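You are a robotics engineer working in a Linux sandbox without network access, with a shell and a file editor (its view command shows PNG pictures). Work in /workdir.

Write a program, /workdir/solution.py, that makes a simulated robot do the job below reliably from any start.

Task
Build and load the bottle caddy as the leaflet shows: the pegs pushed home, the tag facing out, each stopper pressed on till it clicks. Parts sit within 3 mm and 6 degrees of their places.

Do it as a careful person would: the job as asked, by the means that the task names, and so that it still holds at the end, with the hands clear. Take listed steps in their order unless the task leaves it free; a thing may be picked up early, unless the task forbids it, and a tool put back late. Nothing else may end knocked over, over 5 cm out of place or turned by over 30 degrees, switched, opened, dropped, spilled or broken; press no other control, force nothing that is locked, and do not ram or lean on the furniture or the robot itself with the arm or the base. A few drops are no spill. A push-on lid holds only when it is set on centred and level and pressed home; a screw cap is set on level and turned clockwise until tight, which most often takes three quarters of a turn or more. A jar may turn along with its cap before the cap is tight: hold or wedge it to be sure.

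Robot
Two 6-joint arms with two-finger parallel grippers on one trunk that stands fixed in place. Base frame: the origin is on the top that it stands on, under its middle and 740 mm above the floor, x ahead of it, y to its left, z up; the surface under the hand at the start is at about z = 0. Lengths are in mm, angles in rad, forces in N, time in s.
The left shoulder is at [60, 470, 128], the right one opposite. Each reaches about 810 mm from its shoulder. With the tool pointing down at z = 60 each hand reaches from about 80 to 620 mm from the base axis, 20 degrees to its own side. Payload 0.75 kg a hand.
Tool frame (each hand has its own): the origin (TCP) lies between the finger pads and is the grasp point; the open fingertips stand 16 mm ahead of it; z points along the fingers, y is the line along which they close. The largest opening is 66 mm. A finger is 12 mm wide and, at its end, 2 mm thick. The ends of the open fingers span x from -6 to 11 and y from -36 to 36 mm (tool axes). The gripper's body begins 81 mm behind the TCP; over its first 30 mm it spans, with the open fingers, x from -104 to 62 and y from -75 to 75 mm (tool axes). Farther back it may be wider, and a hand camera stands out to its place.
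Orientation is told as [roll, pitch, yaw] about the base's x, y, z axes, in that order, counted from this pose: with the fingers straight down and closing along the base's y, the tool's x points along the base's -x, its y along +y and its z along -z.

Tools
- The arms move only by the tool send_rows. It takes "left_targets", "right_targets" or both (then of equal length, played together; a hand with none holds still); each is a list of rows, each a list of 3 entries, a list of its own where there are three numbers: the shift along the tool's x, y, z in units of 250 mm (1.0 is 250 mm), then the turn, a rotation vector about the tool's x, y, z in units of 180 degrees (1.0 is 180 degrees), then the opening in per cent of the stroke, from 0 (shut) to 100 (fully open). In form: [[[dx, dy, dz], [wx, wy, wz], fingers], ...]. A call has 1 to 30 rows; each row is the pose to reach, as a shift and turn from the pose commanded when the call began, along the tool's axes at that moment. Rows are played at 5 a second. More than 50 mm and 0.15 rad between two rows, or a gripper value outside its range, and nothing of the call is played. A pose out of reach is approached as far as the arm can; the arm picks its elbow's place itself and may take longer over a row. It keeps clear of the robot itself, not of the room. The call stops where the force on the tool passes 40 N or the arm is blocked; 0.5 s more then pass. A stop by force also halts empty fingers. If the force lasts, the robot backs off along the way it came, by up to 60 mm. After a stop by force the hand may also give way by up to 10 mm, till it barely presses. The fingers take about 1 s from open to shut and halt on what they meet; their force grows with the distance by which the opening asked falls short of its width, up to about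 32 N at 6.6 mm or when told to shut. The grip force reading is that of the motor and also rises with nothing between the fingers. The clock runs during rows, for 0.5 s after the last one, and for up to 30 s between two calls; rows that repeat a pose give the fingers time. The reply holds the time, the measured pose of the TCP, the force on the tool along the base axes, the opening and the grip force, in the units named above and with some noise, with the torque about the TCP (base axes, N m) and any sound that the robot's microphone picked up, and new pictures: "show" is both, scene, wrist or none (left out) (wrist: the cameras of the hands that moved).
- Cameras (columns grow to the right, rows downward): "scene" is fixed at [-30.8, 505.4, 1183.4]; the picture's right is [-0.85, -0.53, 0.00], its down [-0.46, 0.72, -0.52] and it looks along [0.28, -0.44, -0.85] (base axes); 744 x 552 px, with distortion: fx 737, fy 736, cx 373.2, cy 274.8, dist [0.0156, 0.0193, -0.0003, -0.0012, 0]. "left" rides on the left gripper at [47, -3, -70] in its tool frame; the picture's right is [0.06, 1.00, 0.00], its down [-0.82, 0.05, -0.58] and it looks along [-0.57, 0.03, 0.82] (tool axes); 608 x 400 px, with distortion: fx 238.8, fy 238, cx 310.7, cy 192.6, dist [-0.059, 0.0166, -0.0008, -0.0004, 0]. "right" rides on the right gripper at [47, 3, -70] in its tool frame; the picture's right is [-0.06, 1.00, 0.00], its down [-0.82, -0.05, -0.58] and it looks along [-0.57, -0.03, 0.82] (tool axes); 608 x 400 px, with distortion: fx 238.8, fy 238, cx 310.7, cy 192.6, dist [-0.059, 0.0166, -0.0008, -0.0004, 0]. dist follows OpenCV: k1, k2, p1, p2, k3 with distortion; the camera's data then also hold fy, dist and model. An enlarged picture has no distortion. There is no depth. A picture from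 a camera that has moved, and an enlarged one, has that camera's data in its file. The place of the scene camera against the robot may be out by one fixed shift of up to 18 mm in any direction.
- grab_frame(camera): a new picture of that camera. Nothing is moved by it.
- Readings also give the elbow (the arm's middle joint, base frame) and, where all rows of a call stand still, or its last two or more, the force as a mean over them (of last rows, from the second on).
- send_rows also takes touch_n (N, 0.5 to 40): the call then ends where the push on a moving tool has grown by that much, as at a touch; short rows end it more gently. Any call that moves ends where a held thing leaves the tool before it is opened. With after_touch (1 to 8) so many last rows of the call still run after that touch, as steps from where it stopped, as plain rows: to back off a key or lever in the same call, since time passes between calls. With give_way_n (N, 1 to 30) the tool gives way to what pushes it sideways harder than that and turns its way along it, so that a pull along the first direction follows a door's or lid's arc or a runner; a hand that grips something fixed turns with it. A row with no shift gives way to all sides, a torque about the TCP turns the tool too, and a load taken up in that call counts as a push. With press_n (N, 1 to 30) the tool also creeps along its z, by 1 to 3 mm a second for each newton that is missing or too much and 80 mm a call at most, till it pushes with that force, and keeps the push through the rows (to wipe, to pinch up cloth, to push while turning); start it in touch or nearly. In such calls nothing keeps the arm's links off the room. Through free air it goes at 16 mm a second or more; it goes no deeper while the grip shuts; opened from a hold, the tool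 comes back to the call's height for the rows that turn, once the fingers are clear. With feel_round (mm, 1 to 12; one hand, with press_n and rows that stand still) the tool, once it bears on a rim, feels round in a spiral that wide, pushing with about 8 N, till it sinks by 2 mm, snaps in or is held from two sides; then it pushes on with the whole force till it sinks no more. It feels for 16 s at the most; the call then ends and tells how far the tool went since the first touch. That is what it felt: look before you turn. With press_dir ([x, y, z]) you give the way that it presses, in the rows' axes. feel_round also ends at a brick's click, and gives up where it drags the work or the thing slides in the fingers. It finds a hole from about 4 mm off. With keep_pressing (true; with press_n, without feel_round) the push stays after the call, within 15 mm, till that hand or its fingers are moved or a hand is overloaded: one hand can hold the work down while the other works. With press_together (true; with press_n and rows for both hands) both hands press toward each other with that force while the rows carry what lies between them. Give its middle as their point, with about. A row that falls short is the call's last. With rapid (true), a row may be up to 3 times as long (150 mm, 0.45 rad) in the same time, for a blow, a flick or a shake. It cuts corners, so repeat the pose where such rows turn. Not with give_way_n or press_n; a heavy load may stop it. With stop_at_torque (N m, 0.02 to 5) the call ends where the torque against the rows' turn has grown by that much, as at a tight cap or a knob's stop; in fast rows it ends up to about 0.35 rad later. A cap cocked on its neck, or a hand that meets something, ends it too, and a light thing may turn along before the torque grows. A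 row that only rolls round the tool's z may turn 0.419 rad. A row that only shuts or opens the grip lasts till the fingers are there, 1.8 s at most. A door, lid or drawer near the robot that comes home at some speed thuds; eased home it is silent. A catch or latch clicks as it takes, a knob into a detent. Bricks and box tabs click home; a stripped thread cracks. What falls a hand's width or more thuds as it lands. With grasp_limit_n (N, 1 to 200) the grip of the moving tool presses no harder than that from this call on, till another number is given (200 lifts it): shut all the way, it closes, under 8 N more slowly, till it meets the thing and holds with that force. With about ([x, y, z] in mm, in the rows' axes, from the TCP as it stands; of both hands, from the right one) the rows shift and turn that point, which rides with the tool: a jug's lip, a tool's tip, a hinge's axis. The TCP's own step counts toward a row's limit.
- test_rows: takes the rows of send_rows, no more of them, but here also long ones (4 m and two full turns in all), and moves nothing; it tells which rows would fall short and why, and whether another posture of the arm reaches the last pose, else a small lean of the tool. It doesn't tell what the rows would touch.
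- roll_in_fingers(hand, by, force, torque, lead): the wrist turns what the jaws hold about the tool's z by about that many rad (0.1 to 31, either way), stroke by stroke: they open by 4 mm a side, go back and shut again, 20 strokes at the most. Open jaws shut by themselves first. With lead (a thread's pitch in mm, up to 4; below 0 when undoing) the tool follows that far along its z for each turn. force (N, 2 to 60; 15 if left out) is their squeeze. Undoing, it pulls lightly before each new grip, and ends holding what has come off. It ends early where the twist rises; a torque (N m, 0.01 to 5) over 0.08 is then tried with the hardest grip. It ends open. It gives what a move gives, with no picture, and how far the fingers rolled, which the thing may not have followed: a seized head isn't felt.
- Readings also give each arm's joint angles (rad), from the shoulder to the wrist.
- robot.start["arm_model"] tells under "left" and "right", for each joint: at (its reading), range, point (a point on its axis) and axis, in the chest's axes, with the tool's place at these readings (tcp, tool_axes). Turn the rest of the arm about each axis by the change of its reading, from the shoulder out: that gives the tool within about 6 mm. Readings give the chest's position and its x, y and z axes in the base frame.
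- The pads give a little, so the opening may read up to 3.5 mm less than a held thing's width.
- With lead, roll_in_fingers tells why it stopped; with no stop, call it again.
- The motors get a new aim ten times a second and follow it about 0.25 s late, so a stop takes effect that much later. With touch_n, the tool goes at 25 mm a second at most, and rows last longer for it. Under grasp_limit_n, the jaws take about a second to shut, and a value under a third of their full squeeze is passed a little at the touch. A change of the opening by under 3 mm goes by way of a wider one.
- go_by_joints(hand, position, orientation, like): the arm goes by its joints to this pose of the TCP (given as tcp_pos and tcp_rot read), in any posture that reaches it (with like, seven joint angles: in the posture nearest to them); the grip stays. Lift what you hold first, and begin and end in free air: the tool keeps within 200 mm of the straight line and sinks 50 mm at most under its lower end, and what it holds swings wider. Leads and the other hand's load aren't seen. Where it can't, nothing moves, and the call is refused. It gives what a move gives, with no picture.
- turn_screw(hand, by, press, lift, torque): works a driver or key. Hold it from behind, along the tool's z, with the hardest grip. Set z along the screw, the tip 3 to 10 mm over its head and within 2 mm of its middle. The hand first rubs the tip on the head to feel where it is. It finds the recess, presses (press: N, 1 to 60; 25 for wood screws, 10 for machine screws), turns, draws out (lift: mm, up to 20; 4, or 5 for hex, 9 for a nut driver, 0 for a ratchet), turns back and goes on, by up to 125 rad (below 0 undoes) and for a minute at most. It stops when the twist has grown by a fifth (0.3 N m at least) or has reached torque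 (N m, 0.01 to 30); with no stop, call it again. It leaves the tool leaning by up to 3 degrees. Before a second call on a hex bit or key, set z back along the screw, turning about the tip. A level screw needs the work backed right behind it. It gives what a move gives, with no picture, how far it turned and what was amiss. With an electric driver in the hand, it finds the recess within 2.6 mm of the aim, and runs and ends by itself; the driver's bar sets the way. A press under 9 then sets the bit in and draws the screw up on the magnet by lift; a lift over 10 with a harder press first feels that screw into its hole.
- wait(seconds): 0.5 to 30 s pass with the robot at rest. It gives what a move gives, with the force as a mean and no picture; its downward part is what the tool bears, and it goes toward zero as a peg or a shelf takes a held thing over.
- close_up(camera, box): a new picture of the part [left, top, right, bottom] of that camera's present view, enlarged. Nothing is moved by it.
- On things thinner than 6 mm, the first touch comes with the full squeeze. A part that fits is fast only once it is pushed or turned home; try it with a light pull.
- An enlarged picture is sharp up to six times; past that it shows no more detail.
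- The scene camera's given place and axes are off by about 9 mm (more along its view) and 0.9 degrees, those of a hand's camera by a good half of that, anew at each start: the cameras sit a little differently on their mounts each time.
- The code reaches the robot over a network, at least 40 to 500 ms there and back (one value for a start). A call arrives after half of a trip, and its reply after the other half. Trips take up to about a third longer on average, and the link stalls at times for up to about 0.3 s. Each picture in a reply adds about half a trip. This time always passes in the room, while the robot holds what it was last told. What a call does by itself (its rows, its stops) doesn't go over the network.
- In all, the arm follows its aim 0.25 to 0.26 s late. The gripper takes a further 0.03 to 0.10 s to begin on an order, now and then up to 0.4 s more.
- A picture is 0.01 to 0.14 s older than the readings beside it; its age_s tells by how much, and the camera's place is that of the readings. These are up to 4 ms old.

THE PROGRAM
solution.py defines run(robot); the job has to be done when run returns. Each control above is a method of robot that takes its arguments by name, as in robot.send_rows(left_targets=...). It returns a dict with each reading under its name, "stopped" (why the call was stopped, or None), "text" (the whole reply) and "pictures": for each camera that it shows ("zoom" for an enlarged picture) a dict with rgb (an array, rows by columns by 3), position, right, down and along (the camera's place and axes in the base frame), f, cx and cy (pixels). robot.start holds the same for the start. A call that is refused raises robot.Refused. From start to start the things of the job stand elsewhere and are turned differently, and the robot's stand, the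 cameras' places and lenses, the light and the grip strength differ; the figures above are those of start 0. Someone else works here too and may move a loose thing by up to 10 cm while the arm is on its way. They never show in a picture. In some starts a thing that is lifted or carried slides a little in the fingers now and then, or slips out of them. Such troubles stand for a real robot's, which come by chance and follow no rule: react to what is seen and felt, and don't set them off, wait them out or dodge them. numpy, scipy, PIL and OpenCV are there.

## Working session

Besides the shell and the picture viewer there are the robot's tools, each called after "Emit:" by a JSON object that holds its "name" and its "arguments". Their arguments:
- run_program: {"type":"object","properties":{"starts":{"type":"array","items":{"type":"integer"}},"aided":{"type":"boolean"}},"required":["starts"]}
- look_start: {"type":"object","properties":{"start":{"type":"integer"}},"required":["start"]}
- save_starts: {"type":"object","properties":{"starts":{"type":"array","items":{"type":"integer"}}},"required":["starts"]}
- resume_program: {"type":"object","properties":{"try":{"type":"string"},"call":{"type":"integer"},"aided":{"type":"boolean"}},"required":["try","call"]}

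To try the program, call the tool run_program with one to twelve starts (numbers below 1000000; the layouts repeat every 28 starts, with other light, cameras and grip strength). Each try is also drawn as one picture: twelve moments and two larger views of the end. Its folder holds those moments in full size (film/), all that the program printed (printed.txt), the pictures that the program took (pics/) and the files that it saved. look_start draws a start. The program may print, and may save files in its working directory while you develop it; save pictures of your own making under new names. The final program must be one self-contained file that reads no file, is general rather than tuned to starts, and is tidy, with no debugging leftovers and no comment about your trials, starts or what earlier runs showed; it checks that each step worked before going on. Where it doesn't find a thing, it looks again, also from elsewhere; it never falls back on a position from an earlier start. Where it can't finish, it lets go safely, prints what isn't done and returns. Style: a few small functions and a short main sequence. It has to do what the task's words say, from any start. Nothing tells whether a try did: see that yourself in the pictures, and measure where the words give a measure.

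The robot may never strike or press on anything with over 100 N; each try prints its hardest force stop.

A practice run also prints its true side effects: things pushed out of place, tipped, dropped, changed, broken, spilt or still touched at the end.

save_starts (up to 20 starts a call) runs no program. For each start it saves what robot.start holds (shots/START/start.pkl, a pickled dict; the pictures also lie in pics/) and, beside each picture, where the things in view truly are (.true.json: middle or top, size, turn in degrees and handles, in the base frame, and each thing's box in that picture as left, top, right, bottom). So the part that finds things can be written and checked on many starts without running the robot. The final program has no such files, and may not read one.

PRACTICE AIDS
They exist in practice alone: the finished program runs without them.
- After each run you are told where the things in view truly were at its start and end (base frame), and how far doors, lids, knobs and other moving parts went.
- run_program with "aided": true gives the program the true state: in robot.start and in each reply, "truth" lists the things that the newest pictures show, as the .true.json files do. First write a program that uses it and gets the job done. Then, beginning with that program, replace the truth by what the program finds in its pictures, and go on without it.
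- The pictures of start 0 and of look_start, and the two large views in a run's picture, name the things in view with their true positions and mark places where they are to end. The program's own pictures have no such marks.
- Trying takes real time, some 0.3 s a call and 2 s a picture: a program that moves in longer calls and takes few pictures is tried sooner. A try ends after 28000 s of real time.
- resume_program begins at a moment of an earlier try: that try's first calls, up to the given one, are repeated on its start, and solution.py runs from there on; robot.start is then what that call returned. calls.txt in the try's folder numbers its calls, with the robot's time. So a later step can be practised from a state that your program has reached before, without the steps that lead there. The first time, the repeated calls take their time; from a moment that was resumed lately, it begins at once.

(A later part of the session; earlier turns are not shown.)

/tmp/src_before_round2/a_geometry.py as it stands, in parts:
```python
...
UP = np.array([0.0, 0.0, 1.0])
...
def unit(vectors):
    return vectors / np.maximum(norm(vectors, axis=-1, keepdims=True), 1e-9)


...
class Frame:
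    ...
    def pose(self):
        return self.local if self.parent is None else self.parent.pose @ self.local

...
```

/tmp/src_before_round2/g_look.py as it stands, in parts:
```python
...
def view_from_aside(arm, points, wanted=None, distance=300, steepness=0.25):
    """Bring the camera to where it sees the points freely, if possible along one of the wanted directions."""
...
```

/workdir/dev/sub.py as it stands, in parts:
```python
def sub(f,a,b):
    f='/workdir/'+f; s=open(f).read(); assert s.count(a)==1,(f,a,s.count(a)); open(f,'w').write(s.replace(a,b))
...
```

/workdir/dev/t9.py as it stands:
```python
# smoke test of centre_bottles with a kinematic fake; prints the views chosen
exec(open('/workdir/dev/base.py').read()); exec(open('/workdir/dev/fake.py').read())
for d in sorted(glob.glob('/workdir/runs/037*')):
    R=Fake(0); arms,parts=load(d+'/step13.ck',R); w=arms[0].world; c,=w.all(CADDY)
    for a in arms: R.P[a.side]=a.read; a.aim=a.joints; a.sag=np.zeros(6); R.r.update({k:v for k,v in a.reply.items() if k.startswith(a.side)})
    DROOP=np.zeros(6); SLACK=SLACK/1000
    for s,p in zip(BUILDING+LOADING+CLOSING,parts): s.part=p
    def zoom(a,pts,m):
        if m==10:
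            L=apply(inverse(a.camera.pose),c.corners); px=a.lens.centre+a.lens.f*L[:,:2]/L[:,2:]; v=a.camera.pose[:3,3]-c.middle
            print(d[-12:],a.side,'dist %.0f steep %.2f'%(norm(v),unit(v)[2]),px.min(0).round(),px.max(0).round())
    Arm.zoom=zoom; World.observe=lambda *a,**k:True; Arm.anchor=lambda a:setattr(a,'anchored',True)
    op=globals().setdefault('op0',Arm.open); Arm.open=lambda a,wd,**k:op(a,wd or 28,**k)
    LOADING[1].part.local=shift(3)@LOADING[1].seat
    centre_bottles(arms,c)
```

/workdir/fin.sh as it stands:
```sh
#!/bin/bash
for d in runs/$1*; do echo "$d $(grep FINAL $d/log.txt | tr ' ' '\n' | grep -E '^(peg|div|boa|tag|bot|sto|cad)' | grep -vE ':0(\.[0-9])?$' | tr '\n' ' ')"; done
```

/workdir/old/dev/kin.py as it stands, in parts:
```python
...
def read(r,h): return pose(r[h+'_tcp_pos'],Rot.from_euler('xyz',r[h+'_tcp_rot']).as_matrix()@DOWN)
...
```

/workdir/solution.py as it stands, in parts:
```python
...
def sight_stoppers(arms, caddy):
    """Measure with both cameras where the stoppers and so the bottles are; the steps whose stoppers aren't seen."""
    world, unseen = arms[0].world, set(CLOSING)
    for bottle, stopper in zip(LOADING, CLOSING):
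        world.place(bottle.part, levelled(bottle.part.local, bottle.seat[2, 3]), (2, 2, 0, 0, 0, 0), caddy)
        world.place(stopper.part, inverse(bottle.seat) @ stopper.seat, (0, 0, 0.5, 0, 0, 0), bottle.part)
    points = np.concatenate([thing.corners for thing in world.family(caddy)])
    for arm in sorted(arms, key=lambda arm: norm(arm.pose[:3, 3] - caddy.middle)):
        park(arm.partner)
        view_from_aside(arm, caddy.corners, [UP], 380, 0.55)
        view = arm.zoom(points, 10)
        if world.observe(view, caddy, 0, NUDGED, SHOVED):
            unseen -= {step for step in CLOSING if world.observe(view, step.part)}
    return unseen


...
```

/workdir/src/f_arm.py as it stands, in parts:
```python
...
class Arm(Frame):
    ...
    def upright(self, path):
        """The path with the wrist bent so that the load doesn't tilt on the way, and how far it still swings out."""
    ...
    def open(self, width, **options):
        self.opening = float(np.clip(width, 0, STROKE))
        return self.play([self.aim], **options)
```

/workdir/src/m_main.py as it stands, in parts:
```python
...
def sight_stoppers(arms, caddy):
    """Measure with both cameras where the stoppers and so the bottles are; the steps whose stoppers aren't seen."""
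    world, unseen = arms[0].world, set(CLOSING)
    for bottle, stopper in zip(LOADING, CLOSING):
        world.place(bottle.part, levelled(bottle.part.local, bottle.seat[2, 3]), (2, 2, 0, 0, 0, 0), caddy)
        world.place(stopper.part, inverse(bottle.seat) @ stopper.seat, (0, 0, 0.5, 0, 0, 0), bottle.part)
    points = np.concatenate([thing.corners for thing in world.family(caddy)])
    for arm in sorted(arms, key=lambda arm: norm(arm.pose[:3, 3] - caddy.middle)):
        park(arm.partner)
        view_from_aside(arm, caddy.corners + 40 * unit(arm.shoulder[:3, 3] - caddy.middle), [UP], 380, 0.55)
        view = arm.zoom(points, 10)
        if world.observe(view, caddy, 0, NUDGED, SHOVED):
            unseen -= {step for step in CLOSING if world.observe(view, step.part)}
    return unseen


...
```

```bash
cd /workdir && python3 - <<'E'
exec(open('dev/sub.py').read())
sub('src/m_main.py','''        view_from_aside(arm, caddy.corners, [UP], 380, 0.55)
''','''        view_from_aside(arm, caddy.corners + 40 * unit(arm.shoulder[:3, 3] - caddy.middle), [UP], 380, 0.55)
''')
E
python3 dev/t9.py 2>&1 | awk 'NR%4==1' ; ./build.sh dev/m_common.py dev/m_all.py; awk 'length>120' src/*; grep -n "def sight_stoppers" -A38 src/m_main.py
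```

```text
037_start258 right dist 498 steep 0.69 [254.  33.] [359. 147.]
037_start265 right dist 362 steep 0.91 [263. -30.] [418. 137.]
037_start266 right dist 395 steep 0.91 [257. -37.] [418. 149.]
037_start274 right dist 359 steep 0.95 [252. -68.] [427. 129.]
037_start276 right dist 376 steep 0.97 [218. -43.] [363. 118.]
037_start277 left dist 336 steep 1.00 [192. -76.] [377. 135.]
037_start278 right dist 359 steep 0.93 [190. -45.] [369. 167.]
037_start279 right dist 345 steep 0.94 [246. -71.] [417. 133.]
037_start280 right dist 381 steep 0.96 [198. -52.] [379. 144.]
037_start281 right dist 401 steep 0.96 [238. -48.] [409. 142.]
037_start284 right dist 350 steep 0.94 [187. -86.] [377. 153.]
037_start287 left dist 404 steep 0.86 [228. -52.] [386. 128.]
232:def sight_stoppers(arms, caddy):
233-    """Measure with both cameras where the stoppers and so the bottles are; the steps whose stoppers aren't seen."""
234-    world, unseen = arms[0].world, set(CLOSING)
235-    for bottle, stopper in zip(LOADING, CLOSING):
236-        world.place(bottle.part, levelled(bottle.part.local, bottle.seat[2, 3]), (2, 2, 0, 0, 0, 0), caddy)
237-        world.place(stopper.part, inverse(bottle.seat) @ stopper.seat, (0, 0, 0.5, 0, 0, 0), bottle.part)
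238-    points = np.concatenate([thing.corners for thing in world.family(caddy)])
239-    for arm in sorted(arms, key=lambda arm: norm(arm.pose[:3, 3] - caddy.middle)):
240-        park(arm.partner)
241-        view_from_aside(arm, caddy.corners + 40 * unit(arm.shoulder[:3, 3] - caddy.middle), [UP], 380, 0.55)
242-        view = arm.zoom(points, 10)
243-        if world.observe(view, caddy, 0, NUDGED, SHOVED):
244-            unseen -= {step for step in CLOSING if world.observe(view, step.part)}
245-    return unseen
246-
247-
248-def centre_bottles(arms, caddy):
249-    """Pressing a stopper on may shift its bottle: set them right till all are seen in their places."""
250-    for attempt in range(6):
251-        step = LOADING[0]
252-        try:
253-            doubtful = {step for step in LOADING if step.part.parent is not caddy} or sight_stoppers(arms, caddy)
254-            doubtful |= {step for step in CLOSING if step.heard[-1:] == ["pop"]}
255-            astray = [step for step in LOADING if norm((step.part.local - step.seat)[:2, 3]) > 1.8 + 0.2 * attempt]
256-            if not doubtful and not astray:
257-                return
258-            for step in doubtful:
259-                do_step(arms, step, caddy)
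260-            for step in () if doubtful else astray:
261-                arms[0].world.heard, step.askew = step.heard, True
262-                put_in(arms, step, caddy)
263-        except (Trouble, arms[0].robot.Refused) as trouble:
264-            print(f"{step.name}: {trouble}")
265-            regroup(arms, step, caddy, afresh=False)
266-    print("Not done: a bottle or stopper is put in, but isn't seen within 3 mm and 6 degrees of its place.")
267-
268-
269-def best_pinch(arms, step):
270-    """The cost, arm and grip that best reach a peg in its hole."""
```

```bash
cd /workdir && python3 - <<'E'
exec(open('dev/sub.py').read())
sub('src/m_main.py','''caddy.corners + 40 * unit(arm.shoulder[:3, 3] - caddy.middle), [UP], 380, 0.55)''','''caddy.pose[None, :3, 3], [UP], 500, 0.55)''')
E
python3 dev/t9.py 2>&1 | awk 'NR%4<2' ; ./build.sh dev/m_common.py dev/m_all.py
```

```text
037_start258 right dist 511 steep 0.89 [260.  -2.] [382. 137.]
037_start258 right dist 411 steep 0.84 [246.  17.] [374. 161.]
037_start265 right dist 473 steep 0.82 [242.  29.] [358. 143.]
037_start265 right dist 428 steep 0.88 [240.   7.] [375. 158.]
037_start266 right dist 394 steep 0.93 [232.  -8.] [384. 165.]
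037_start266 left dist 410 steep 0.80 [235.   7.] [372. 155.]
037_start274 right dist 380 steep 0.92 [241. -20.] [406. 162.]
037_start274 right dist 393 steep 0.90 [239. -17.] [400. 162.]
037_start276 right dist 440 steep 0.96 [245.  -4.] [366. 130.]
037_start276 right dist 392 steep 0.89 [261. -24.] [403. 143.]
037_start277 left dist 418 steep 0.85 [231.   2.] [372. 164.]
037_start277 right dist 407 steep 0.90 [229. -17.] [378. 153.]
037_start278 right dist 460 steep 0.89 [256. -17.] [387. 134.]
037_start278 right dist 418 steep 0.91 [259. -10.] [379. 127.]
037_start279 right dist 393 steep 0.98 [230. -27.] [392. 149.]
037_start279 left dist 423 steep 0.95 [230.  -5.] [378. 160.]
037_start280 right dist 451 steep 0.88 [237.  26.] [354. 147.]
037_start280 right dist 420 steep 0.94 [244.  14.] [366. 150.]
037_start281 right dist 428 steep 0.91 [236.  17.] [368. 163.]
037_start281 right dist 499 steep 0.96 [255.   6.] [378. 140.]
037_start284 right dist 398 steep 0.88 [223. -25.] [380. 158.]
037_start284 right dist 396 steep 0.86 [242. -10.] [394. 165.]
037_start287 left dist 393 steep 0.96 [246. -30.] [401. 154.]
037_start287 right dist 400 steep 0.90 [243.   3.] [392. 165.]
```

Emit:
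{"name": "run_program", "arguments": {"starts": [265,266,282,283,285,288,289,290,291,292,295,296], "aided": true}}

```text
start 265: the program ran to its end; ended at 1410 s after 681 calls; force stops 0; side effects: none; picture: runs/038_start265/film.png
truly, at the start (base frame, mm): bottle caddy middle [318.0, 27.0, 43.0], turned -97.0 degrees; cross divider middle [374.0, 309.0, 41.0], turned -28.0 degrees; handle board middle [423.0, 283.0, 92.0], turned -118.0 degrees; chalk tag middle [331.0, 333.0, 39.0], turned -118.0 degrees; locking peg middle [205.0, 287.0, 9.0], turned 90.0 degrees; locking peg middle [457.0, 173.0, 9.0], turned 43.0 degrees; small brown bottle middle [311.0, -115.0, 89.0], turned 38.0 degrees; small brown bottle middle [185.0, -137.0, 89.0], turned 24.0 degrees; small green bottle middle [81.0, -159.0, 89.0], turned 12.0 degrees; small green bottle middle [121.0, 32.0, 89.0], turned 23.0 degrees; yellow stopper middle [390.0, -148.0, 14.0], turned 13.0 degrees; yellow stopper middle [415.0, -440.0, 14.0], turned -7.0 degrees; white stopper middle [388.0, -455.0, 14.0], turned 162.0 degrees; white stopper middle [466.0, -102.0, 14.0], turned -46.0 degrees; slotted board stand middle [379.0, 307.0, 15.0], turned -118.0 degrees; stopper block middle [439.0, -350.0, 8.0], turned -72.0 degrees
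truly, at the end (base frame, mm): bottle caddy middle [355.0, 32.0, 43.0], turned -68.0 degrees; cross divider middle [359.0, 34.0, 41.0], turned -68.0 degrees; handle board middle [359.0, 34.0, 92.0], turned 111.0 degrees; chalk tag middle [285.0, 5.0, 53.0], turned -68.0 degrees; locking peg middle [386.0, -36.0, 68.0], turned 111.0 degrees; locking peg middle [332.0, 103.0, 68.0], turned -68.0 degrees; small brown bottle middle [312.0, 52.0, 97.0], turned 82.0 degrees; small brown bottle middle [405.0, 15.0, 97.0], turned 45.0 degrees; small green bottle middle [338.0, -10.0, 97.0], turned -15.0 degrees; small green bottle middle [381.0, 77.0, 97.0], turned 55.0 degrees; yellow stopper middle [312.0, 52.0, 191.0], turned -47.0 degrees; yellow stopper middle [405.0, 15.0, 191.0], turned -103.0 degrees; white stopper middle [338.0, -10.0, 191.0], turned -47.0 degrees; white stopper middle [381.0, 77.0, 191.0], turned -79.0 degrees; slotted board stand middle [379.0, 306.0, 15.0], turned -119.0 degrees; stopper block middle [439.0, -350.0, 8.0], turned -72.0 degrees
stopper: the yellow stopper was not where it had been

start 266: the program ran to its end; ended at 1335 s after 746 calls; force stops 0; side effects: none; picture: runs/038_start266/film.png
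truly, at the start (base frame, mm): bottle caddy middle [410.0, -51.0, 43.0], turned 145.0 degrees; cross divider middle [249.0, 175.0, 41.0], turned 36.0 degrees; handle board middle [294.0, 207.0, 92.0], turned -54.0 degrees; chalk tag middle [209.0, 146.0, 39.0], turned -54.0 degrees; locking peg middle [239.0, 334.0, 9.0], turned 160.0 degrees; locking peg middle [408.0, 307.0, 9.0], turned -126.0 degrees; small brown bottle middle [353.0, -217.0, 89.0], turned -61.0 degrees; small brown bottle middle [173.0, -244.0, 89.0], turned 98.0 degrees; small green bottle middle [342.0, -521.0, 89.0], turned 171.0 degrees; small green bottle middle [510.0, -327.0, 89.0], turned 45.0 degrees; yellow stopper middle [273.0, -481.0, 14.0], turned 28.0 degrees; yellow stopper middle [97.0, -288.0, 14.0], turned 36.0 degrees; white stopper middle [293.0, -293.0, 14.0], turned 88.0 degrees; white stopper middle [137.0, -58.0, 14.0], turned -112.0 degrees; slotted board stand middle [253.0, 178.0, 15.0], turned -54.0 degrees; stopper block middle [338.0, -415.0, 8.0], turned -90.0 degrees
truly, at the end (base frame, mm): bottle caddy middle [406.0, -77.0, 43.0], turned 143.0 degrees; cross divider middle [404.0, -81.0, 41.0], turned -37.0 degrees; handle board middle [403.0, -80.0, 92.0], turned -36.0 degrees; chalk tag middle [451.0, -16.0, 53.0], turned 143.0 degrees; locking peg middle [344.0, -36.0, 68.0], turned -36.0 degrees; small brown bottle middle [452.0, -70.0, 97.0], turned -101.0 degrees; small brown bottle middle [354.0, -91.0, 97.0], turned 71.0 degrees; small green bottle middle [408.0, -130.0, 97.0], turned -161.0 degrees; small green bottle middle [398.0, -31.0, 97.0], turned 49.0 degrees; white stopper middle [398.0, -31.0, 191.0], turned 101.0 degrees; stopper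 block middle [338.0, -415.0, 8.0], turned -90.0 degrees; dial thermometer middle [338.0, 725.0, 43.0], turned -90.0 degrees; thermometer block middle [338.0, 725.0, 33.0], turned -90.0 degrees; slotted board stand middle [252.0, 177.0, 15.0], turned -55.0 degrees; floured dough ball middle [206.0, 790.0, 30.0], turned -90.0 degrees

start 282: the program ran to its end; ended at 1219 s after 686 calls; force stops 0; side effects: none; picture: runs/038_start282/film.png
truly, at the start (base frame, mm): bottle caddy middle [187.0, 56.0, 43.0], turned -97.0 degrees; cross divider middle [260.0, 268.0, 41.0], turned -6.0 degrees; handle board middle [315.0, 262.0, 92.0], turned -96.0 degrees; chalk tag middle [211.0, 273.0, 39.0], turned -96.0 degrees; locking peg middle [37.0, 228.0, 9.0], turned 47.0 degrees; locking peg middle [64.0, 320.0, 9.0], turned -3.0 degrees; small brown bottle middle [315.0, -100.0, 89.0], turned -175.0 degrees; small brown bottle middle [67.0, -119.0, 89.0], turned -85.0 degrees; small green bottle middle [268.0, -242.0, 89.0], turned -67.0 degrees; small green bottle middle [351.0, -454.0, 89.0], turned 108.0 degrees; yellow stopper middle [525.0, -261.0, 14.0], turned -39.0 degrees; yellow stopper middle [231.0, -431.0, 14.0], turned -148.0 degrees; white stopper middle [196.0, -98.0, 14.0], turned -43.0 degrees; white stopper middle [417.0, -263.0, 14.0], turned 1.0 degrees; leaflet middle [484.0, 5.0, 133.0], turned -89.0 degrees; slotted board stand middle [265.0, 267.0, 15.0], turned -96.0 degrees
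truly, at the end (base frame, mm): bottle caddy middle [197.0, 75.0, 43.0], turned -97.0 degrees; cross divider middle [201.0, 75.0, 41.0], turned -96.0 degrees; handle board middle [200.0, 75.0, 92.0], turned -97.0 degrees; chalk tag middle [122.0, 84.0, 53.0], turned -97.0 degrees; locking peg middle [192.0, 0.0, 68.0], turned 83.0 degrees; small brown bottle middle [233.0, 38.0, 97.0], turned -167.0 degrees; small brown bottle middle [167.0, 112.0, 97.0], turned -63.0 degrees; small green bottle middle [242.0, 105.0, 97.0], turned -54.0 degrees; small green bottle middle [161.0, 45.0, 97.0], turned 174.0 degrees; yellow stopper middle [167.0, 112.0, 191.0], turned -36.0 degrees; yellow stopper middle [233.0, 38.0, 191.0], turned 69.0 degrees; white stopper middle [242.0, 105.0, 191.0], turned -49.0 degrees; white stopper middle [161.0, 45.0, 191.0], turned 33.0 degrees; stopper block middle [238.0, -365.0, 8.0], turned -90.0 degrees; slotted board stand middle [265.0, 267.0, 15.0], turned -96.0 degrees; dial thermometer middle [238.0, 775.0, 43.0], turned -90.0 degrees
bottle: the brown bottle was not where it had been
bottle: the green bottle was not where it had been
stopper: the white stopper was not where it had been

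start 283: the program ran to its end; ended at 1269 s after 760 calls; force stops 0; side effects: none; picture: runs/038_start283/film.png
truly, at the start (base frame, mm): bottle caddy middle [233.0, 11.0, 43.0], turned -108.0 degrees; cross divider middle [404.0, 231.0, 41.0], turned 6.0 degrees; handle board middle [459.0, 237.0, 92.0], turned -84.0 degrees; chalk tag middle [355.0, 226.0, 39.0], turned -84.0 degrees; locking peg middle [438.0, 457.0, 9.0], turned 172.0 degrees; locking peg middle [254.0, 338.0, 9.0], turned -176.0 degrees; small brown bottle middle [74.0, -91.0, 89.0], turned -29.0 degrees; small brown bottle middle [220.0, -470.0, 89.0], turned 108.0 degrees; small green bottle middle [569.0, -347.0, 89.0], turned 46.0 degrees; small green bottle middle [417.0, -42.0, 89.0], turned 101.0 degrees; yellow stopper middle [370.0, -121.0, 14.0], turned 96.0 degrees; yellow stopper middle [88.0, -254.0, 14.0], turned -13.0 degrees; white stopper middle [384.0, -461.0, 14.0], turned -62.0 degrees; white stopper middle [226.0, -172.0, 14.0], turned -57.0 degrees; slotted board stand middle [409.0, 232.0, 15.0], turned -84.0 degrees; leaflet middle [620.0, 74.0, 133.0], turned -88.0 degrees
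truly, at the end (base frame, mm): bottle caddy middle [241.0, 7.0, 43.0], turned -106.0 degrees; cross divider middle [245.0, 6.0, 41.0], turned 75.0 degrees; handle board middle [246.0, 7.0, 92.0], turned -106.0 degrees; chalk tag middle [168.0, 28.0, 53.0], turned -107.0 degrees; locking peg middle [224.0, -66.0, 68.0], turned 74.0 degrees; locking peg middle [266.0, 78.0, 68.0], turned -106.0 degrees; small brown bottle middle [219.0, 48.0, 97.0], turned 8.0 degrees; small brown bottle middle [272.0, -35.0, 97.0], turned -166.0 degrees; small green bottle middle [200.0, -17.0, 97.0], turned 109.0 degrees; small green bottle middle [289.0, 28.0, 97.0], turned 138.0 degrees; yellow stopper middle [219.0, 48.0, 191.0], turned 55.0 degrees; yellow stopper middle [272.0, -35.0, 191.0], turned 96.0 degrees; white stopper middle [289.0, 28.0, 191.0], turned -108.0 degrees; white stopper middle [200.0, -17.0, 191.0], turned -141.0 degrees; stopper block middle [338.0, -365.0, 8.0], turned -90.0 degrees; dial thermometer middle [338.0, 775.0, 43.0], turned -90.0 degrees
bottle: the green bottle was not where it had been
bottle: the green bottle doesn't sit right

start 285: the program ran to its end; ended at 1075 s after 679 calls; force stops 0; side effects: none; picture: runs/038_start285/film.png
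truly, at the start (base frame, mm): bottle caddy middle [202.0, 15.0, 43.0], turned -97.0 degrees; cross divider middle [250.0, 333.0, 41.0], turned -2.0 degrees; handle board middle [305.0, 332.0, 92.0], turned -92.0 degrees; chalk tag middle [201.0, 335.0, 39.0], turned -92.0 degrees; locking peg middle [282.0, 183.0, 9.0], turned -47.0 degrees; locking peg middle [369.0, 178.0, 9.0], turned 75.0 degrees; small brown bottle middle [210.0, -197.0, 89.0], turned -36.0 degrees; small brown bottle middle [437.0, -84.0, 89.0], turned 133.0 degrees; small green bottle middle [340.0, -127.0, 89.0], turned 118.0 degrees; small green bottle middle [501.0, -199.0, 89.0], turned 177.0 degrees; yellow stopper middle [300.0, -251.0, 14.0], turned -39.0 degrees; yellow stopper middle [72.0, -283.0, 14.0], turned 103.0 degrees; white stopper middle [306.0, -433.0, 14.0], turned -116.0 degrees; white stopper middle [404.0, -403.0, 14.0], turned 23.0 degrees; stopper block middle [288.0, -315.0, 8.0], turned -90.0 degrees; leaflet middle [592.0, 90.0, 133.0], turned -90.0 degrees
truly, at the end (base frame, mm): bottle caddy middle [209.0, 26.0, 43.0], turned -101.0 degrees; cross divider middle [213.0, 25.0, 41.0], turned 79.0 degrees; handle board middle [213.0, 26.0, 92.0], turned -101.0 degrees; chalk tag middle [134.0, 40.0, 53.0], turned -101.0 degrees; locking peg middle [199.0, -49.0, 68.0], turned 79.0 degrees; locking peg middle [228.0, 99.0, 68.0], turned -101.0 degrees; small brown bottle middle [242.0, -14.0, 97.0], turned -35.0 degrees; small brown bottle middle [184.0, 65.0, 97.0], turned 176.0 degrees; small green bottle middle [255.0, 51.0, 97.0], turned 128.0 degrees; small green bottle middle [171.0, -1.0, 97.0], turned -173.0 degrees; yellow stopper middle [184.0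, 65.0, 191.0], turned -81.0 degrees; yellow stopper middle [242.0, -14.0, 191.0], turned -154.0 degrees; white stopper middle [171.0, -1.0, 191.0], turned -164.0 degrees; white stopper middle [255.0, 51.0, 191.0], turned 165.0 degrees; slotted board stand middle [253.0, 333.0, 15.0], turned -92.0 degrees; stopper block middle [288.0, -315.0, 8.0], turned -90.0 degrees

start 288: the program ran to its end; ended at 1173 s after 748 calls; force stops 0; side effects: none; picture: runs/038_start288/film.png
truly, at the start (base frame, mm): bottle caddy middle [367.0, 66.0, 43.0], turned -129.0 degrees; cross divider middle [368.0, 305.0, 41.0], turned -20.0 degrees; handle board middle [419.0, 286.0, 92.0], turned -110.0 degrees; chalk tag middle [322.0, 322.0, 39.0], turned -110.0 degrees; locking peg middle [168.0, 209.0, 9.0], turned 93.0 degrees; locking peg middle [537.0, 286.0, 9.0], turned 44.0 degrees; small brown bottle middle [276.0, -178.0, 89.0], turned 99.0 degrees; small brown bottle middle [221.0, -287.0, 89.0], turned -58.0 degrees; small green bottle middle [122.0, 68.0, 89.0], turned -129.0 degrees; small green bottle middle [425.0, -145.0, 89.0], turned -87.0 degrees; yellow stopper middle [534.0, -311.0, 14.0], turned -52.0 degrees; yellow stopper middle [434.0, -241.0, 14.0], turned 9.0 degrees; white stopper middle [383.0, -290.0, 14.0], turned 68.0 degrees; white stopper middle [77.0, -170.0, 14.0], turned 83.0 degrees; stopper block middle [363.0, -363.0, 8.0], turned -88.0 degrees; slotted board stand middle [373.0, 303.0, 15.0], turned -110.0 degrees
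truly, at the end (base frame, mm): bottle caddy middle [374.0, 53.0, 43.0], turned -133.0 degrees; cross divider middle [378.0, 51.0, 41.0], turned 47.0 degrees; handle board middle [377.0, 51.0, 92.0], turned -133.0 degrees; chalk tag middle [317.0, 105.0, 53.0], turned -133.0 degrees; locking peg middle [327.0, -4.0, 68.0], turned 48.0 degrees; locking peg middle [429.0, 106.0, 68.0], turned -133.0 degrees; small brown bottle middle [372.0, 100.0, 97.0], turned 143.0 degrees; small brown bottle middle [382.0, 2.0, 97.0], turned -72.0 degrees; small green bottle middle [427.0, 51.0, 97.0], turned -113.0 degrees; small green bottle middle [327.0, 53.0, 97.0], turned -46.0 degrees; yellow stopper middle [382.0, 2.0, 191.0], turned 36.0 degrees; yellow stopper middle [372.0, 100.0, 191.0], turned 100.0 degrees; white stopper middle [327.0, 53.0, 191.0], turned -162.0 degrees; white stopper middle [427.0, 51.0, 191.0], turned 131.0 degrees; stopper block middle [363.0, -363.0, 8.0], turned -88.0 degrees; slotted board stand middle [370.0, 304.0, 15.0], turned -110.0 degrees

start 289: the program ran to its end; ended at 1195 s after 699 calls; force stops 0; side effects: none; picture: runs/038_start289/film.png
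truly, at the start (base frame, mm): bottle caddy middle [379.0, 48.0, 43.0], turned 93.0 degrees; cross divider middle [292.0, 260.0, 41.0], turned 29.0 degrees; handle board middle [340.0, 287.0, 92.0], turned -61.0 degrees; chalk tag middle [249.0, 236.0, 39.0], turned -61.0 degrees; locking peg middle [297.0, 399.0, 9.0], turned 118.0 degrees; locking peg middle [445.0, 439.0, 9.0], turned 7.0 degrees; small brown bottle middle [455.0, -136.0, 89.0], turned -86.0 degrees; small brown bottle middle [313.0, -484.0, 89.0], turned -96.0 degrees; small green bottle middle [158.0, -353.0, 89.0], turned 95.0 degrees; small green bottle middle [426.0, -263.0, 89.0], turned -175.0 degrees; yellow stopper middle [235.0, -164.0, 14.0], turned -106.0 degrees; yellow stopper middle [306.0, -207.0, 14.0], turned -70.0 degrees; white stopper middle [245.0, -26.0, 14.0], turned -125.0 degrees; white stopper middle [334.0, -82.0, 14.0], turned -140.0 degrees; slotted board stand middle [297.0, 262.0, 15.0], turned -61.0 degrees; stopper block middle [338.0, -365.0, 8.0], turned -90.0 degrees
truly, at the end (base frame, mm): bottle caddy middle [374.0, 61.0, 43.0], turned 79.0 degrees; cross divider middle [370.0, 61.0, 41.0], turned -101.0 degrees; handle board middle [371.0, 61.0, 92.0], turned -101.0 degrees; chalk tag middle [449.0, 48.0, 53.0], turned 79.0 degrees; locking peg middle [384.0, 135.0, 68.0], turned -100.0 degrees; locking peg middle [357.0, -11.0, 68.0], turned 80.0 degrees; small brown bottle middle [340.0, 102.0, 97.0], turned -15.0 degrees; small brown bottle middle [400.0, 22.0, 97.0], turned -95.0 degrees; small green bottle middle [327.0, 36.0, 97.0], turned 169.0 degrees; small green bottle middle [413.0, 87.0, 97.0], turned -103.0 degrees; yellow stopper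 middle [340.0, 102.0, 191.0], turned -36.0 degrees; yellow stopper middle [400.0, 22.0, 191.0], turned 15.0 degrees; white stopper middle [413.0, 87.0, 191.0], turned -151.0 degrees; white stopper middle [327.0, 36.0, 191.0], turned 178.0 degrees; stopper block middle [338.0, -365.0, 8.0], turned -90.0 degrees; slotted board stand middle [296.0, 262.0, 15.0], turned -61.0 degrees

start 290: the program ran to its end; ended at 1118 s after 674 calls; force stops 0; side effects: none; picture: runs/038_start290/film.png
truly, at the start (base frame, mm): bottle caddy middle [245.0, 78.0, 43.0], turned -168.0 degrees; cross divider middle [201.0, 273.0, 41.0], turned -8.0 degrees; handle board middle [256.0, 265.0, 92.0], turned -98.0 degrees; chalk tag middle [152.0, 280.0, 39.0], turned -98.0 degrees; locking peg middle [407.0, 405.0, 9.0], turned -82.0 degrees; locking peg middle [400.0, 136.0, 9.0], turned -146.0 degrees; small brown bottle middle [292.0, -67.0, 89.0], turned 75.0 degrees; small brown bottle middle [395.0, -5.0, 89.0], turned 92.0 degrees; small green bottle middle [397.0, -93.0, 89.0], turned 73.0 degrees; small green bottle middle [487.0, -280.0, 89.0], turned 85.0 degrees; yellow stopper middle [181.0, -109.0, 14.0], turned -61.0 degrees; yellow stopper middle [320.0, -189.0, 14.0], turned -4.0 degrees; white stopper middle [174.0, -269.0, 14.0], turned 125.0 degrees; white stopper middle [65.0, -321.0, 14.0], turned -131.0 degrees; leaflet middle [586.0, 6.0, 133.0], turned -88.0 degrees; stopper block middle [288.0, -365.0, 8.0], turned -90.0 degrees
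truly, at the end (base frame, mm): bottle caddy middle [247.0, 73.0, 43.0], turned -136.0 degrees; cross divider middle [250.0, 70.0, 41.0], turned -136.0 degrees; handle board middle [250.0, 70.0, 92.0], turned -136.0 degrees; chalk tag middle [193.0, 128.0, 53.0], turned -136.0 degrees; locking peg middle [303.0, 122.0, 68.0], turned -136.0 degrees; locking peg middle [196.0, 18.0, 68.0], turned 44.0 degrees; small brown bottle middle [251.0, 21.0, 97.0], turned 63.0 degrees; small brown bottle middle [247.0, 119.0, 97.0], turned 75.0 degrees; small green bottle middle [299.0, 67.0, 97.0], turned 75.0 degrees; small green bottle middle [201.0, 73.0, 97.0], turned 128.0 degrees; yellow stopper middle [247.0, 119.0, 191.0], turned -75.0 degrees; yellow stopper middle [251.0, 21.0, 191.0], turned -70.0 degrees; white stopper middle [201.0, 73.0, 191.0], turned -36.0 degrees; white stopper middle [299.0, 67.0, 191.0], turned 75.0 degrees; stopper block middle [288.0, -365.0, 8.0], turned -90.0 degrees; slotted board stand middle [205.0, 273.0, 15.0], turned -99.0 degrees
bottle: the brown bottle doesn't sit right

start 291: the program ran to its end; ended at 731 s after 442 calls; force stops 0; side effects: none; picture: runs/038_start291/film.png
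truly, at the start (base frame, mm): bottle caddy middle [255.0, 98.0, 43.0], turned -93.0 degrees; cross divider middle [284.0, 283.0, 41.0], turned 20.0 degrees; handle board middle [336.0, 302.0, 92.0], turned -70.0 degrees; chalk tag middle [238.0, 266.0, 39.0], turned -70.0 degrees; locking peg middle [451.0, 212.0, 9.0], turned -130.0 degrees; locking peg middle [236.0, 536.0, 9.0], turned -99.0 degrees; small brown bottle middle [530.0, -281.0, 89.0], turned -146.0 degrees; small brown bottle middle [66.0, -71.0, 89.0], turned 90.0 degrees; small green bottle middle [231.0, -135.0, 89.0], turned 110.0 degrees; small green bottle middle [417.0, 103.0, 89.0], turned -20.0 degrees; yellow stopper middle [190.0, -228.0, 14.0], turned 33.0 degrees; yellow stopper middle [173.0, -54.0, 14.0], turned 40.0 degrees; white stopper middle [545.0, -145.0, 14.0], turned -93.0 degrees; white stopper middle [126.0, -302.0, 14.0], turned -123.0 degrees; slotted board stand middle [289.0, 285.0, 15.0], turned -70.0 degrees; leaflet middle [597.0, 161.0, 133.0], turned -89.0 degrees
truly, at the end (base frame, mm): bottle caddy middle [257.0, 101.0, 43.0], turned -91.0 degrees; cross divider middle [260.0, 101.0, 41.0], turned -90.0 degrees; handle board middle [261.0, 101.0, 92.0], turned -91.0 degrees; locking peg middle [261.0, 175.0, 68.0], turned -90.0 degrees; locking peg middle [260.0, 26.0, 68.0], turned 89.0 degrees; small brown bottle middle [297.0, 69.0, 97.0], turned -76.0 degrees; small brown bottle middle [224.0, 133.0, 97.0], turned 140.0 degrees; small green bottle middle [159.0, -247.0, 26.0], turned -169.0 degrees; small green bottle middle [297.0, 133.0, 97.0], turned 0.0 degrees; yellow stopper middle [301.0, -221.0, 14.0], turned -162.0 degrees; yellow stopper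 middle [173.0, -54.0, 14.0], turned 40.0 degrees; white stopper middle [545.0, -145.0, 14.0], turned -93.0 degrees; white stopper middle [119.0, -301.0, 14.0], turned -108.0 degrees; stopper block middle [288.0, -315.0, 8.0], turned -90.0 degrees; slotted board stand middle [288.0, 285.0, 15.0], turned -70.0 degrees; dial thermometer middle [288.0, 825.0, 43.0], turned -90.0 degrees
bottle: the right arm was held up on its way: stopped in row 9 (right hand): the held thing left the tool; the commanded pose is now the measured one
Stopped, as the green bottle can't be found. Not done: bottle, stopper, stopper, stopper, stopper, the last check of all parts.

start 292: the program ran to its end; ended at 1178 s after 645 calls; force stops 0; side effects: none; picture: runs/038_start292/film.png
truly, at the start (base frame, mm): bottle caddy middle [247.0, -33.0, 43.0], turned -118.0 degrees; cross divider middle [363.0, 263.0, 41.0], turned -2.0 degrees; handle board middle [418.0, 261.0, 92.0], turned -92.0 degrees; chalk tag middle [314.0, 265.0, 39.0], turned -92.0 degrees; locking peg middle [190.0, 268.0, 9.0], turned 69.0 degrees; locking peg middle [343.0, 132.0, 9.0], turned 102.0 degrees; small brown bottle middle [232.0, -265.0, 89.0], turned -127.0 degrees; small brown bottle middle [69.0, -278.0, 89.0], turned 53.0 degrees; small green bottle middle [318.0, -200.0, 89.0], turned 95.0 degrees; small green bottle middle [372.0, -289.0, 89.0], turned -179.0 degrees; yellow stopper middle [484.0, -321.0, 14.0], turned -60.0 degrees; yellow stopper middle [362.0, -426.0, 14.0], turned 69.0 degrees; white stopper middle [260.0, -445.0, 14.0], turned 20.0 degrees; white stopper middle [416.0, -74.0, 14.0], turned 176.0 degrees; stopper block middle [288.0, -365.0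, 8.0], turned -90.0 degrees; leaflet middle [561.0, -63.0, 133.0], turned -86.0 degrees
truly, at the end (base frame, mm): bottle caddy middle [250.0, -29.0, 43.0], turned -120.0 degrees; cross divider middle [253.0, -30.0, 41.0], turned 59.0 degrees; handle board middle [253.0, -30.0, 92.0], turned -120.0 degrees; chalk tag middle [183.0, 10.0, 53.0], turned -120.0 degrees; locking peg middle [291.0, 35.0, 68.0], turned -121.0 degrees; locking peg middle [216.0, -95.0, 68.0], turned 60.0 degrees; small brown bottle middle [238.0, 17.0, 97.0], turned -96.0 degrees; small brown bottle middle [267.0, -77.0, 97.0], turned 14.0 degrees; small green bottle middle [301.0, -19.0, 97.0], turned 106.0 degrees; small green bottle middle [204.0, -40.0, 97.0], turned -139.0 degrees; yellow stopper middle [267.0, -77.0, 191.0], turned 45.0 degrees; yellow stopper middle [238.0, 17.0, 191.0], turned 26.0 degrees; white stopper middle [204.0, -40.0, 191.0], turned -49.0 degrees; white stopper middle [301.0, -19.0, 191.0], turned 159.0 degrees; stopper block middle [288.0, -365.0, 8.0], turned -90.0 degrees; slotted board stand middle [365.0, 263.0, 15.0], turned -92.0 degrees

start 295: the program ran to its end; ended at 1191 s after 781 calls; force stops 0; side effects: none; picture: runs/038_start295/film.png
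truly, at the start (base frame, mm): bottle caddy middle [310.0, 30.0, 43.0], turned -165.0 degrees; cross divider middle [425.0, 252.0, 41.0], turned -14.0 degrees; handle board middle [478.0, 239.0, 92.0], turned -104.0 degrees; chalk tag middle [377.0, 263.0, 39.0], turned -104.0 degrees; locking peg middle [570.0, 330.0, 9.0], turned -23.0 degrees; locking peg middle [207.0, 467.0, 9.0], turned -59.0 degrees; small brown bottle middle [461.0, -234.0, 89.0], turned -65.0 degrees; small brown bottle middle [159.0, -186.0, 89.0], turned 15.0 degrees; small green bottle middle [484.0, -77.0, 89.0], turned -10.0 degrees; small green bottle middle [598.0, -298.0, 89.0], turned -122.0 degrees; yellow stopper middle [428.0, -143.0, 14.0], turned -169.0 degrees; yellow stopper middle [301.0, -146.0, 14.0], turned 53.0 degrees; white stopper middle [273.0, -490.0, 14.0], turned -48.0 degrees; white stopper middle [511.0, -462.0, 14.0], turned 117.0 degrees; stopper block middle [338.0, -365.0, 8.0], turned -90.0 degrees; slotted board stand middle [429.0, 250.0, 15.0], turned -104.0 degrees
truly, at the end (base frame, mm): bottle caddy middle [301.0, 47.0, 43.0], turned -157.0 degrees; cross divider middle [302.0, 43.0, 41.0], turned 23.0 degrees; handle board middle [302.0, 43.0, 92.0], turned 23.0 degrees; chalk tag middle [271.0, 116.0, 53.0], turned -157.0 degrees; locking peg middle [371.0, 73.0, 68.0], turned -156.0 degrees; locking peg middle [234.0, 14.0, 68.0], turned 25.0 degrees; small brown bottle middle [286.0, -3.0, 97.0], turned -23.0 degrees; small brown bottle middle [318.0, 91.0, 97.0], turned 8.0 degrees; small green bottle middle [348.0, 23.0, 97.0], turned 23.0 degrees; small green bottle middle [257.0, 64.0, 97.0], turned -71.0 degrees; yellow stopper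 middle [286.0, -3.0, 191.0], turned -98.0 degrees; yellow stopper middle [318.0, 91.0, 191.0], turned 6.0 degrees; white stopper middle [348.0, 23.0, 191.0], turned 103.0 degrees; white stopper middle [257.0, 64.0, 191.0], turned 132.0 degrees; stopper block middle [338.0, -365.0, 8.0], turned -90.0 degrees; slotted board stand middle [421.0, 252.0, 15.0], turned -104.0 degrees
stopper: the white stopper was not where it had been

start 296: the program ran to its end; ended at 1178 s after 722 calls; force stops 0; side effects: none; picture: runs/038_start296/film.png
truly, at the start (base frame, mm): bottle caddy middle [292.0, 87.0, 43.0], turned -100.0 degrees; cross divider middle [317.0, 308.0, 41.0], turned -10.0 degrees; handle board middle [371.0, 298.0, 92.0], turned -100.0 degrees; chalk tag middle [268.0, 317.0, 39.0], turned -100.0 degrees; locking peg middle [362.0, 469.0, 9.0], turned -96.0 degrees; locking peg middle [127.0, 305.0, 9.0], turned 96.0 degrees; small brown bottle middle [242.0, -135.0, 89.0], turned 101.0 degrees; small brown bottle middle [332.0, -138.0, 89.0], turned 14.0 degrees; small green bottle middle [266.0, -468.0, 89.0], turned 19.0 degrees; small green bottle middle [10.0, -338.0, 89.0], turned -128.0 degrees; yellow stopper middle [483.0, -217.0, 14.0], turned 5.0 degrees; yellow stopper middle [253.0, -204.0, 14.0], turned -166.0 degrees; white stopper middle [215.0, -277.0, 14.0], turned -132.0 degrees; leaflet middle [569.0, 83.0, 133.0], turned -86.0 degrees; stopper block middle [288.0, -365.0, 8.0], turned -90.0 degrees; slotted board stand middle [322.0, 307.0, 15.0], turned -100.0 degrees
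truly, at the end (base frame, mm): bottle caddy middle [290.0, 106.0, 43.0], turned -121.0 degrees; cross divider middle [293.0, 105.0, 41.0], turned -121.0 degrees; handle board middle [293.0, 104.0, 92.0], turned -121.0 degrees; chalk tag middle [224.0, 146.0, 53.0], turned -121.0 degrees; locking peg middle [254.0, 40.0, 68.0], turned 59.0 degrees; locking peg middle [331.0, 169.0, 68.0], turned -121.0 degrees; small brown bottle middle [278.0, 151.0, 97.0], turned 150.0 degrees; small brown bottle middle [308.0, 58.0, 97.0], turned 9.0 degrees; small green bottle middle [342.0, 114.0, 97.0], turned 53.0 degrees; small green bottle middle [244.0, 93.0, 97.0], turned -115.0 degrees; yellow stopper middle [308.0, 58.0, 191.0], turned -25.0 degrees; yellow stopper middle [278.0, 151.0, 191.0], turned -91.0 degrees; white stopper middle [244.0, 93.0, 191.0], turned 140.0 degrees; white stopper middle [342.0, 114.0, 191.0], turned -3.0 degrees; stopper block middle [288.0, -365.0, 8.0], turned -90.0 degrees; slotted board stand middle [319.0, 309.0, 15.0], turned -101.0 degrees
peg: the peg was not where it had been
```

```bash
cd /workdir; for d in runs/038*; do echo "$d $(grep ENDOFF $d/log.txt)"; grep ^SIGHT $d/log.txt; done; ./fin.sh 038; grep -n -B12 -A14 "held up on its way" runs/038_start291/log.txt | cut -c1-150
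```

```text
runs/038_start265 ENDOFF off[-0.9, -0.1] off[1.2, -0.7] off[-0.7, 0.8] off[1.8, 0.2] 205.0 205.0 205.0 205.0
SIGHT 0 [1.0, 0.0] z-0.0 off[1.8, 0.2] | [1.1, -0.8] z0.1 off[1.2, -0.7] | [-0.1, -0.2] z-0.1 off[-0.9, -0.1] | [-0.2, 0.7] z0.1 off[-0.7, 0.8] |
runs/038_start266 ENDOFF off[1.0, -0.9] off[-0.3, 1.8] off[0.1, 0.5] off[0.6, 0.4] 205.0 205.0
SIGHT 0 [1.9, 0.1] z-0.2 off[1.7, 0.4] | [0.1, 0.5] z-0.2 off[-0.4, 0.8] | [1.1, -1.3] z-0.2 off[1.0, -0.9] | [0.2, -0.3] z0.1 off[-0.2, 0.0] |
SIGHT 0 [0.6, 0.6] z-0.1 off[0.4, 0.9] | [0.1, 0.5] z-0.1 off[-0.4, 0.8] | [1.1, -1.2] z-0.6 off[1.0, -0.9] | [0.0, -0.2] z-0.1 off[-0.2, 0.0] |
runs/038_start282 ENDOFF off[-0.9, 0.2] off[0.7, -1.4] off[-1.5, 0.9] off[0.9, 0.8] 205.0 205.0 205.0 205.0
SIGHT 0 [-0.4, 0.5] z-0.3 off[-1.8, 0.9] | [-1.5, 1.3] z-0.1 off[-2.4, 2.0] | [0.8, -1.2] z0.0 off[0.4, -1.4] | [0.4, 0.1] z0.1 off[-0.4, 0.7] |
SIGHT 0 [-0.6, 0.8] z0.0 off[-1.5, 0.9] | [-0.5, 0.2] z-0.2 off[-0.9, 0.2] | [0.6, -0.9] z-0.0 off[0.7, -1.4] | [0.4, 0.0] z-0.0 off[0.9, 0.8] |
runs/038_start283 ENDOFF off[0.7, -0.2] off[-1.2, 0.6] off[1.4, -0.5] off[0.6, -0.4] 205.0 205.0 205.0 205.0
SIGHT 0 [0.6, -0.8] z0.4 off[1.2, -1.3] | [-0.6, 0.6] z0.1 off[-0.8, 0.7] | [2.5, 0.4] z-0.2 off[2.9, 0.5] | [1.6, -0.7] z-0.2 off[1.7, -0.4] |
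SIGHT 0 [0.5, -0.9] z0.1 off[0.6, -0.4] | [-0.8, 0.4] z0.1 off[-1.2, 0.6] | [0.8, -0.6] z-0.1 off[0.7, -0.2] | [1.4, -1.0] z-0.0 off[1.4, -0.5] |
runs/038_start285 ENDOFF off[-0.3, -0.4] off[0.2, 0.6] off[0.4, -0.1] off[0.4, 0.4] 205.0 205.0 205.0 205.0
SIGHT 0 [-1.8, 0.6] z0.2 off[-2.0, 1.5] | [-0.4, -1.3] z0.1 off[-0.3, -0.4] | [-2.8, -1.6] z0.1 off[-2.6, -1.0] | [-0.3, -0.2] z0.1 off[0.4, 0.4] |
SIGHT 0 [-0.4, -1.0] z-0.1 off[0.4, -0.1] | [-0.6, -1.1] z-0.1 off[-0.3, -0.4] | [0.0, 0.2] z0.0 off[0.2, 0.6] | [-0.4, -0.4] z-0.3 off[0.4, 0.4] |
runs/038_start288 ENDOFF off[1.1, -0.9] off[-1.0, 0.3] off[-0.6, -0.3] off[-0.8, -1.8] 205.0 205.0 205.0 205.0
SIGHT 0 [-0.0, 0.6] z-0.0 off[-0.6, -0.3] | [-1.8, -1.3] z-0.2 off[-2.5, -1.1] | [1.2, -0.6] z0.0 off[1.1, -0.9] | [-0.9, -1.2] z0.1 off[-0.8, -1.8] |
SIGHT 0 [0.2, 0.5] z0.0 off[-0.3, -0.0] | [-0.4, 0.2] z0.1 off[-0.8, 0.5] | [1.2, -0.7] z-0.0 off[1.4, -0.7] | [-0.9, -1.4] z0.2 off[-0.6, -1.5] |
runs/038_start289 ENDOFF off[0.7, 1.1] off[0.6, -0.0] off[0.4, 1.3] off[-0.1, -0.4] 205.0 205.0 205.0 205.0
SIGHT 0 [0.1, 1.3] z-0.0 off[0.4, 1.3] | [0.4, 0.3] z-0.0 off[0.7, 1.1] | [1.7, -0.7] z-0.2 off[2.8, -0.6] | [-0.5, -0.9] z-0.1 off[-0.1, -0.4] |
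SIGHT 0 [0.4, 1.3] z-0.1 off[0.4, 1.3] | [0.7, 0.4] z-0.0 off[0.7, 1.1] | [0.4, 0.4] z-0.1 off[0.6, -0.0] | [-0.3, -0.7] z-0.0 off[-0.1, -0.4] |
runs/038_start290 ENDOFF off[-0.2, -0.4] off[1.6, -0.7] off[0.3, -0.2] off[-0.4, 0.5] 205.0 205.0 205.0 205.0
SIGHT 0 [0.3, -0.2] z-0.2 off[0.3, -0.2] | [-0.0, -0.5] z-0.1 off[-0.2, -0.4] | [1.7, -0.3] z-0.3 off[1.6, -0.7] | [-0.4, 0.6] z-0.1 off[-0.4, 0.5] |
runs/038_start291 ENDOFF off[-2.2, 0.5] off[2.1, -0.7] off[316.2, -59.0] off[0.8, -0.7] 35.0 28.0 28.0 28.0
runs/038_start292 ENDOFF off[0.1, -0.2] off[-0.0, -1.1] off[-0.2, -0.7] off[-0.6, -1.2] 205.0 205.0 205.0 205.0
SIGHT 0 [-0.9, -0.5] z-0.1 off[-0.7, 0.2] | [-0.8, -1.1] z-0.1 off[-0.0, -1.1] | [0.1, -0.5] z-0.2 off[0.1, -0.2] | [-0.8, -1.0] z-0.0 off[-0.6, -1.2] |
runs/038_start295 ENDOFF off[-0.6, -0.3] off[0.2, -1.3] off[-0.8, -0.0] off[-0.1, -0.3] 205.0 205.0 205.0 205.0
SIGHT 0 [-0.3, 0.2] z0.0 off[-0.5, 0.0] | [-0.8, 0.0] z0.0 off[-0.6, 0.0] | [0.3, -1.2] z-0.0 off[0.6, -1.8] | [-2.3, 2.0] z0.1 off[-2.5, 1.5] |
SIGHT 0 [-0.3, 0.3] z-0.1 off[-0.5, 0.0] | [-0.8, 0.2] z-0.1 off[-0.6, 0.0] | [0.3, -1.2] z-0.1 off[0.6, -1.8] | [-0.4, 0.1] z0.1 off[-0.1, -0.5] |
runs/038_start296 ENDOFF off[1.3, -0.5] off[-1.5, 0.2] off[0.0, 0.5] off[1.5, 0.3] 205.0 205.0 205.0 205.0
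SIGHT 0 [-0.1, 0.2] z-0.0 off[0.0, 0.7] | [-1.3, 0.1] z0.0 off[-0.9, 0.7] | [0.7, -0.5] z-0.2 off[1.7, -0.7] | [1.3, 0.1] z0.0 off[2.5, 0.3] |
runs/038_start265 peg:4 peg:4 
runs/038_start266 tag:2 peg:3 peg:4 
runs/038_start282 peg:4 
runs/038_start283 peg:4 peg:4 
runs/038_start285 tag:2 peg:4 peg:5 
runs/038_start288 tag:3 peg:3 peg:4 
runs/038_start289 peg:4 peg:4 
runs/038_start290 tag:3 peg:4 peg:4 
runs/038_start291 tag:2 peg:15 peg:15 bot:91 sto:96 
runs/038_start292 tag:3 peg:5 peg:4 
runs/038_start295 peg:4 peg:5 
runs/038_start296 tag:2 peg:4 peg:4 
366-o105 c406 caddy 0.95 /336 s0.8 [ 0.3 -0. -0.3 -0. -0.1 0. ]  
367-o105 c406 bottle 0.82 /126 s1.3 [ 0.8 -0.4 0.4 -0.1 -0.3 0. ]  at [-1.2 -0.1]
368-RESULT brown bottle [ 1.2 0.1 0. -0. -0.1 0. ] [] TRUE bottle tilt 0 yaw -76.0 z [8.0, 186.0] off[-2.2, 0.5]
369-== 8 bottle 406 cpu 93
370-TAKE right green bottle [ 236. -133. 89.] c407
371-o106 c411 bottle 0.88 /138 s1.2 [ 1.1 -0.4 -0.1 -0.1 -0.4 0.1]  
372-o107 c413 bottle 0.81 /134 s0.7 [ 0.4 -0.3 0.2 -0.1 -0.1 0. ]  
373-settle 0.7 in 0
374-c416 F [-1. 1. 4.] 
375-o108 c418 bottle 0.81 /116 s0.5 [ 0.7 -0.9 0.5 -0.5 -0.4 -0. ]  rel [206. 10.9 13.9 1. -0.4 -9.2]
376-KEYS {'stopped in row 9 (right hand)': 'the held thing left the tool; the commanded pose is now the measured one'}
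377-c419 F [1. 9. 7.] rel [209.9 -22.9 156.7 0.4 -0.5 -2.4] EXTRA stopped in row 9 (right hand): the held thing left the tool; the commanded pose is n
378:TROUBLE bottle: the right arm was held up on its way: stopped in row 9 (right hand): the held thing left the tool; the commanded pose is now the m
379-LOOK_FOR green bottle [ 204. -140. 89.] c423
380-LOOK not found green bottle [ 204. -140. 89.] 0.02 2
381-LOOK not found green bottle [ 204. -140. 89.] 0.16 3
382-LOOK not found green bottle [ 204. -140. 89.] 0.13 4
383-LOOK not found green bottle [ 204. -140. 89.] 0.07 5
384-LOOK not found green bottle [ 204. -140. 89.] 0.03 6
385-LOOK not found green bottle [ 204. -140. 89.] 0.00 7
386-LOOK not found green bottle [ 204. -140. 89.] 0.04 8
387-TROUBLE Stopped, as the green bottle can't be found. Not done: bottle, stopper, stopper, stopper, stopper, the last check of all parts.
388-== end 439 cpu 101
389-FINAL cad:0 div:0 boa:0 tag:2 peg:15 peg:15 bot:0 bot:0 bot:91 bot:0 sto:96 sto:0 sto:0 sto:0 blo:0 sta:0 the:0
390-ENDOFF off[-2.2, 0.5] off[2.1, -0.7] off[316.2, -59.0] off[0.8, -0.7] 35.0 28.0 28.0 28.0
```

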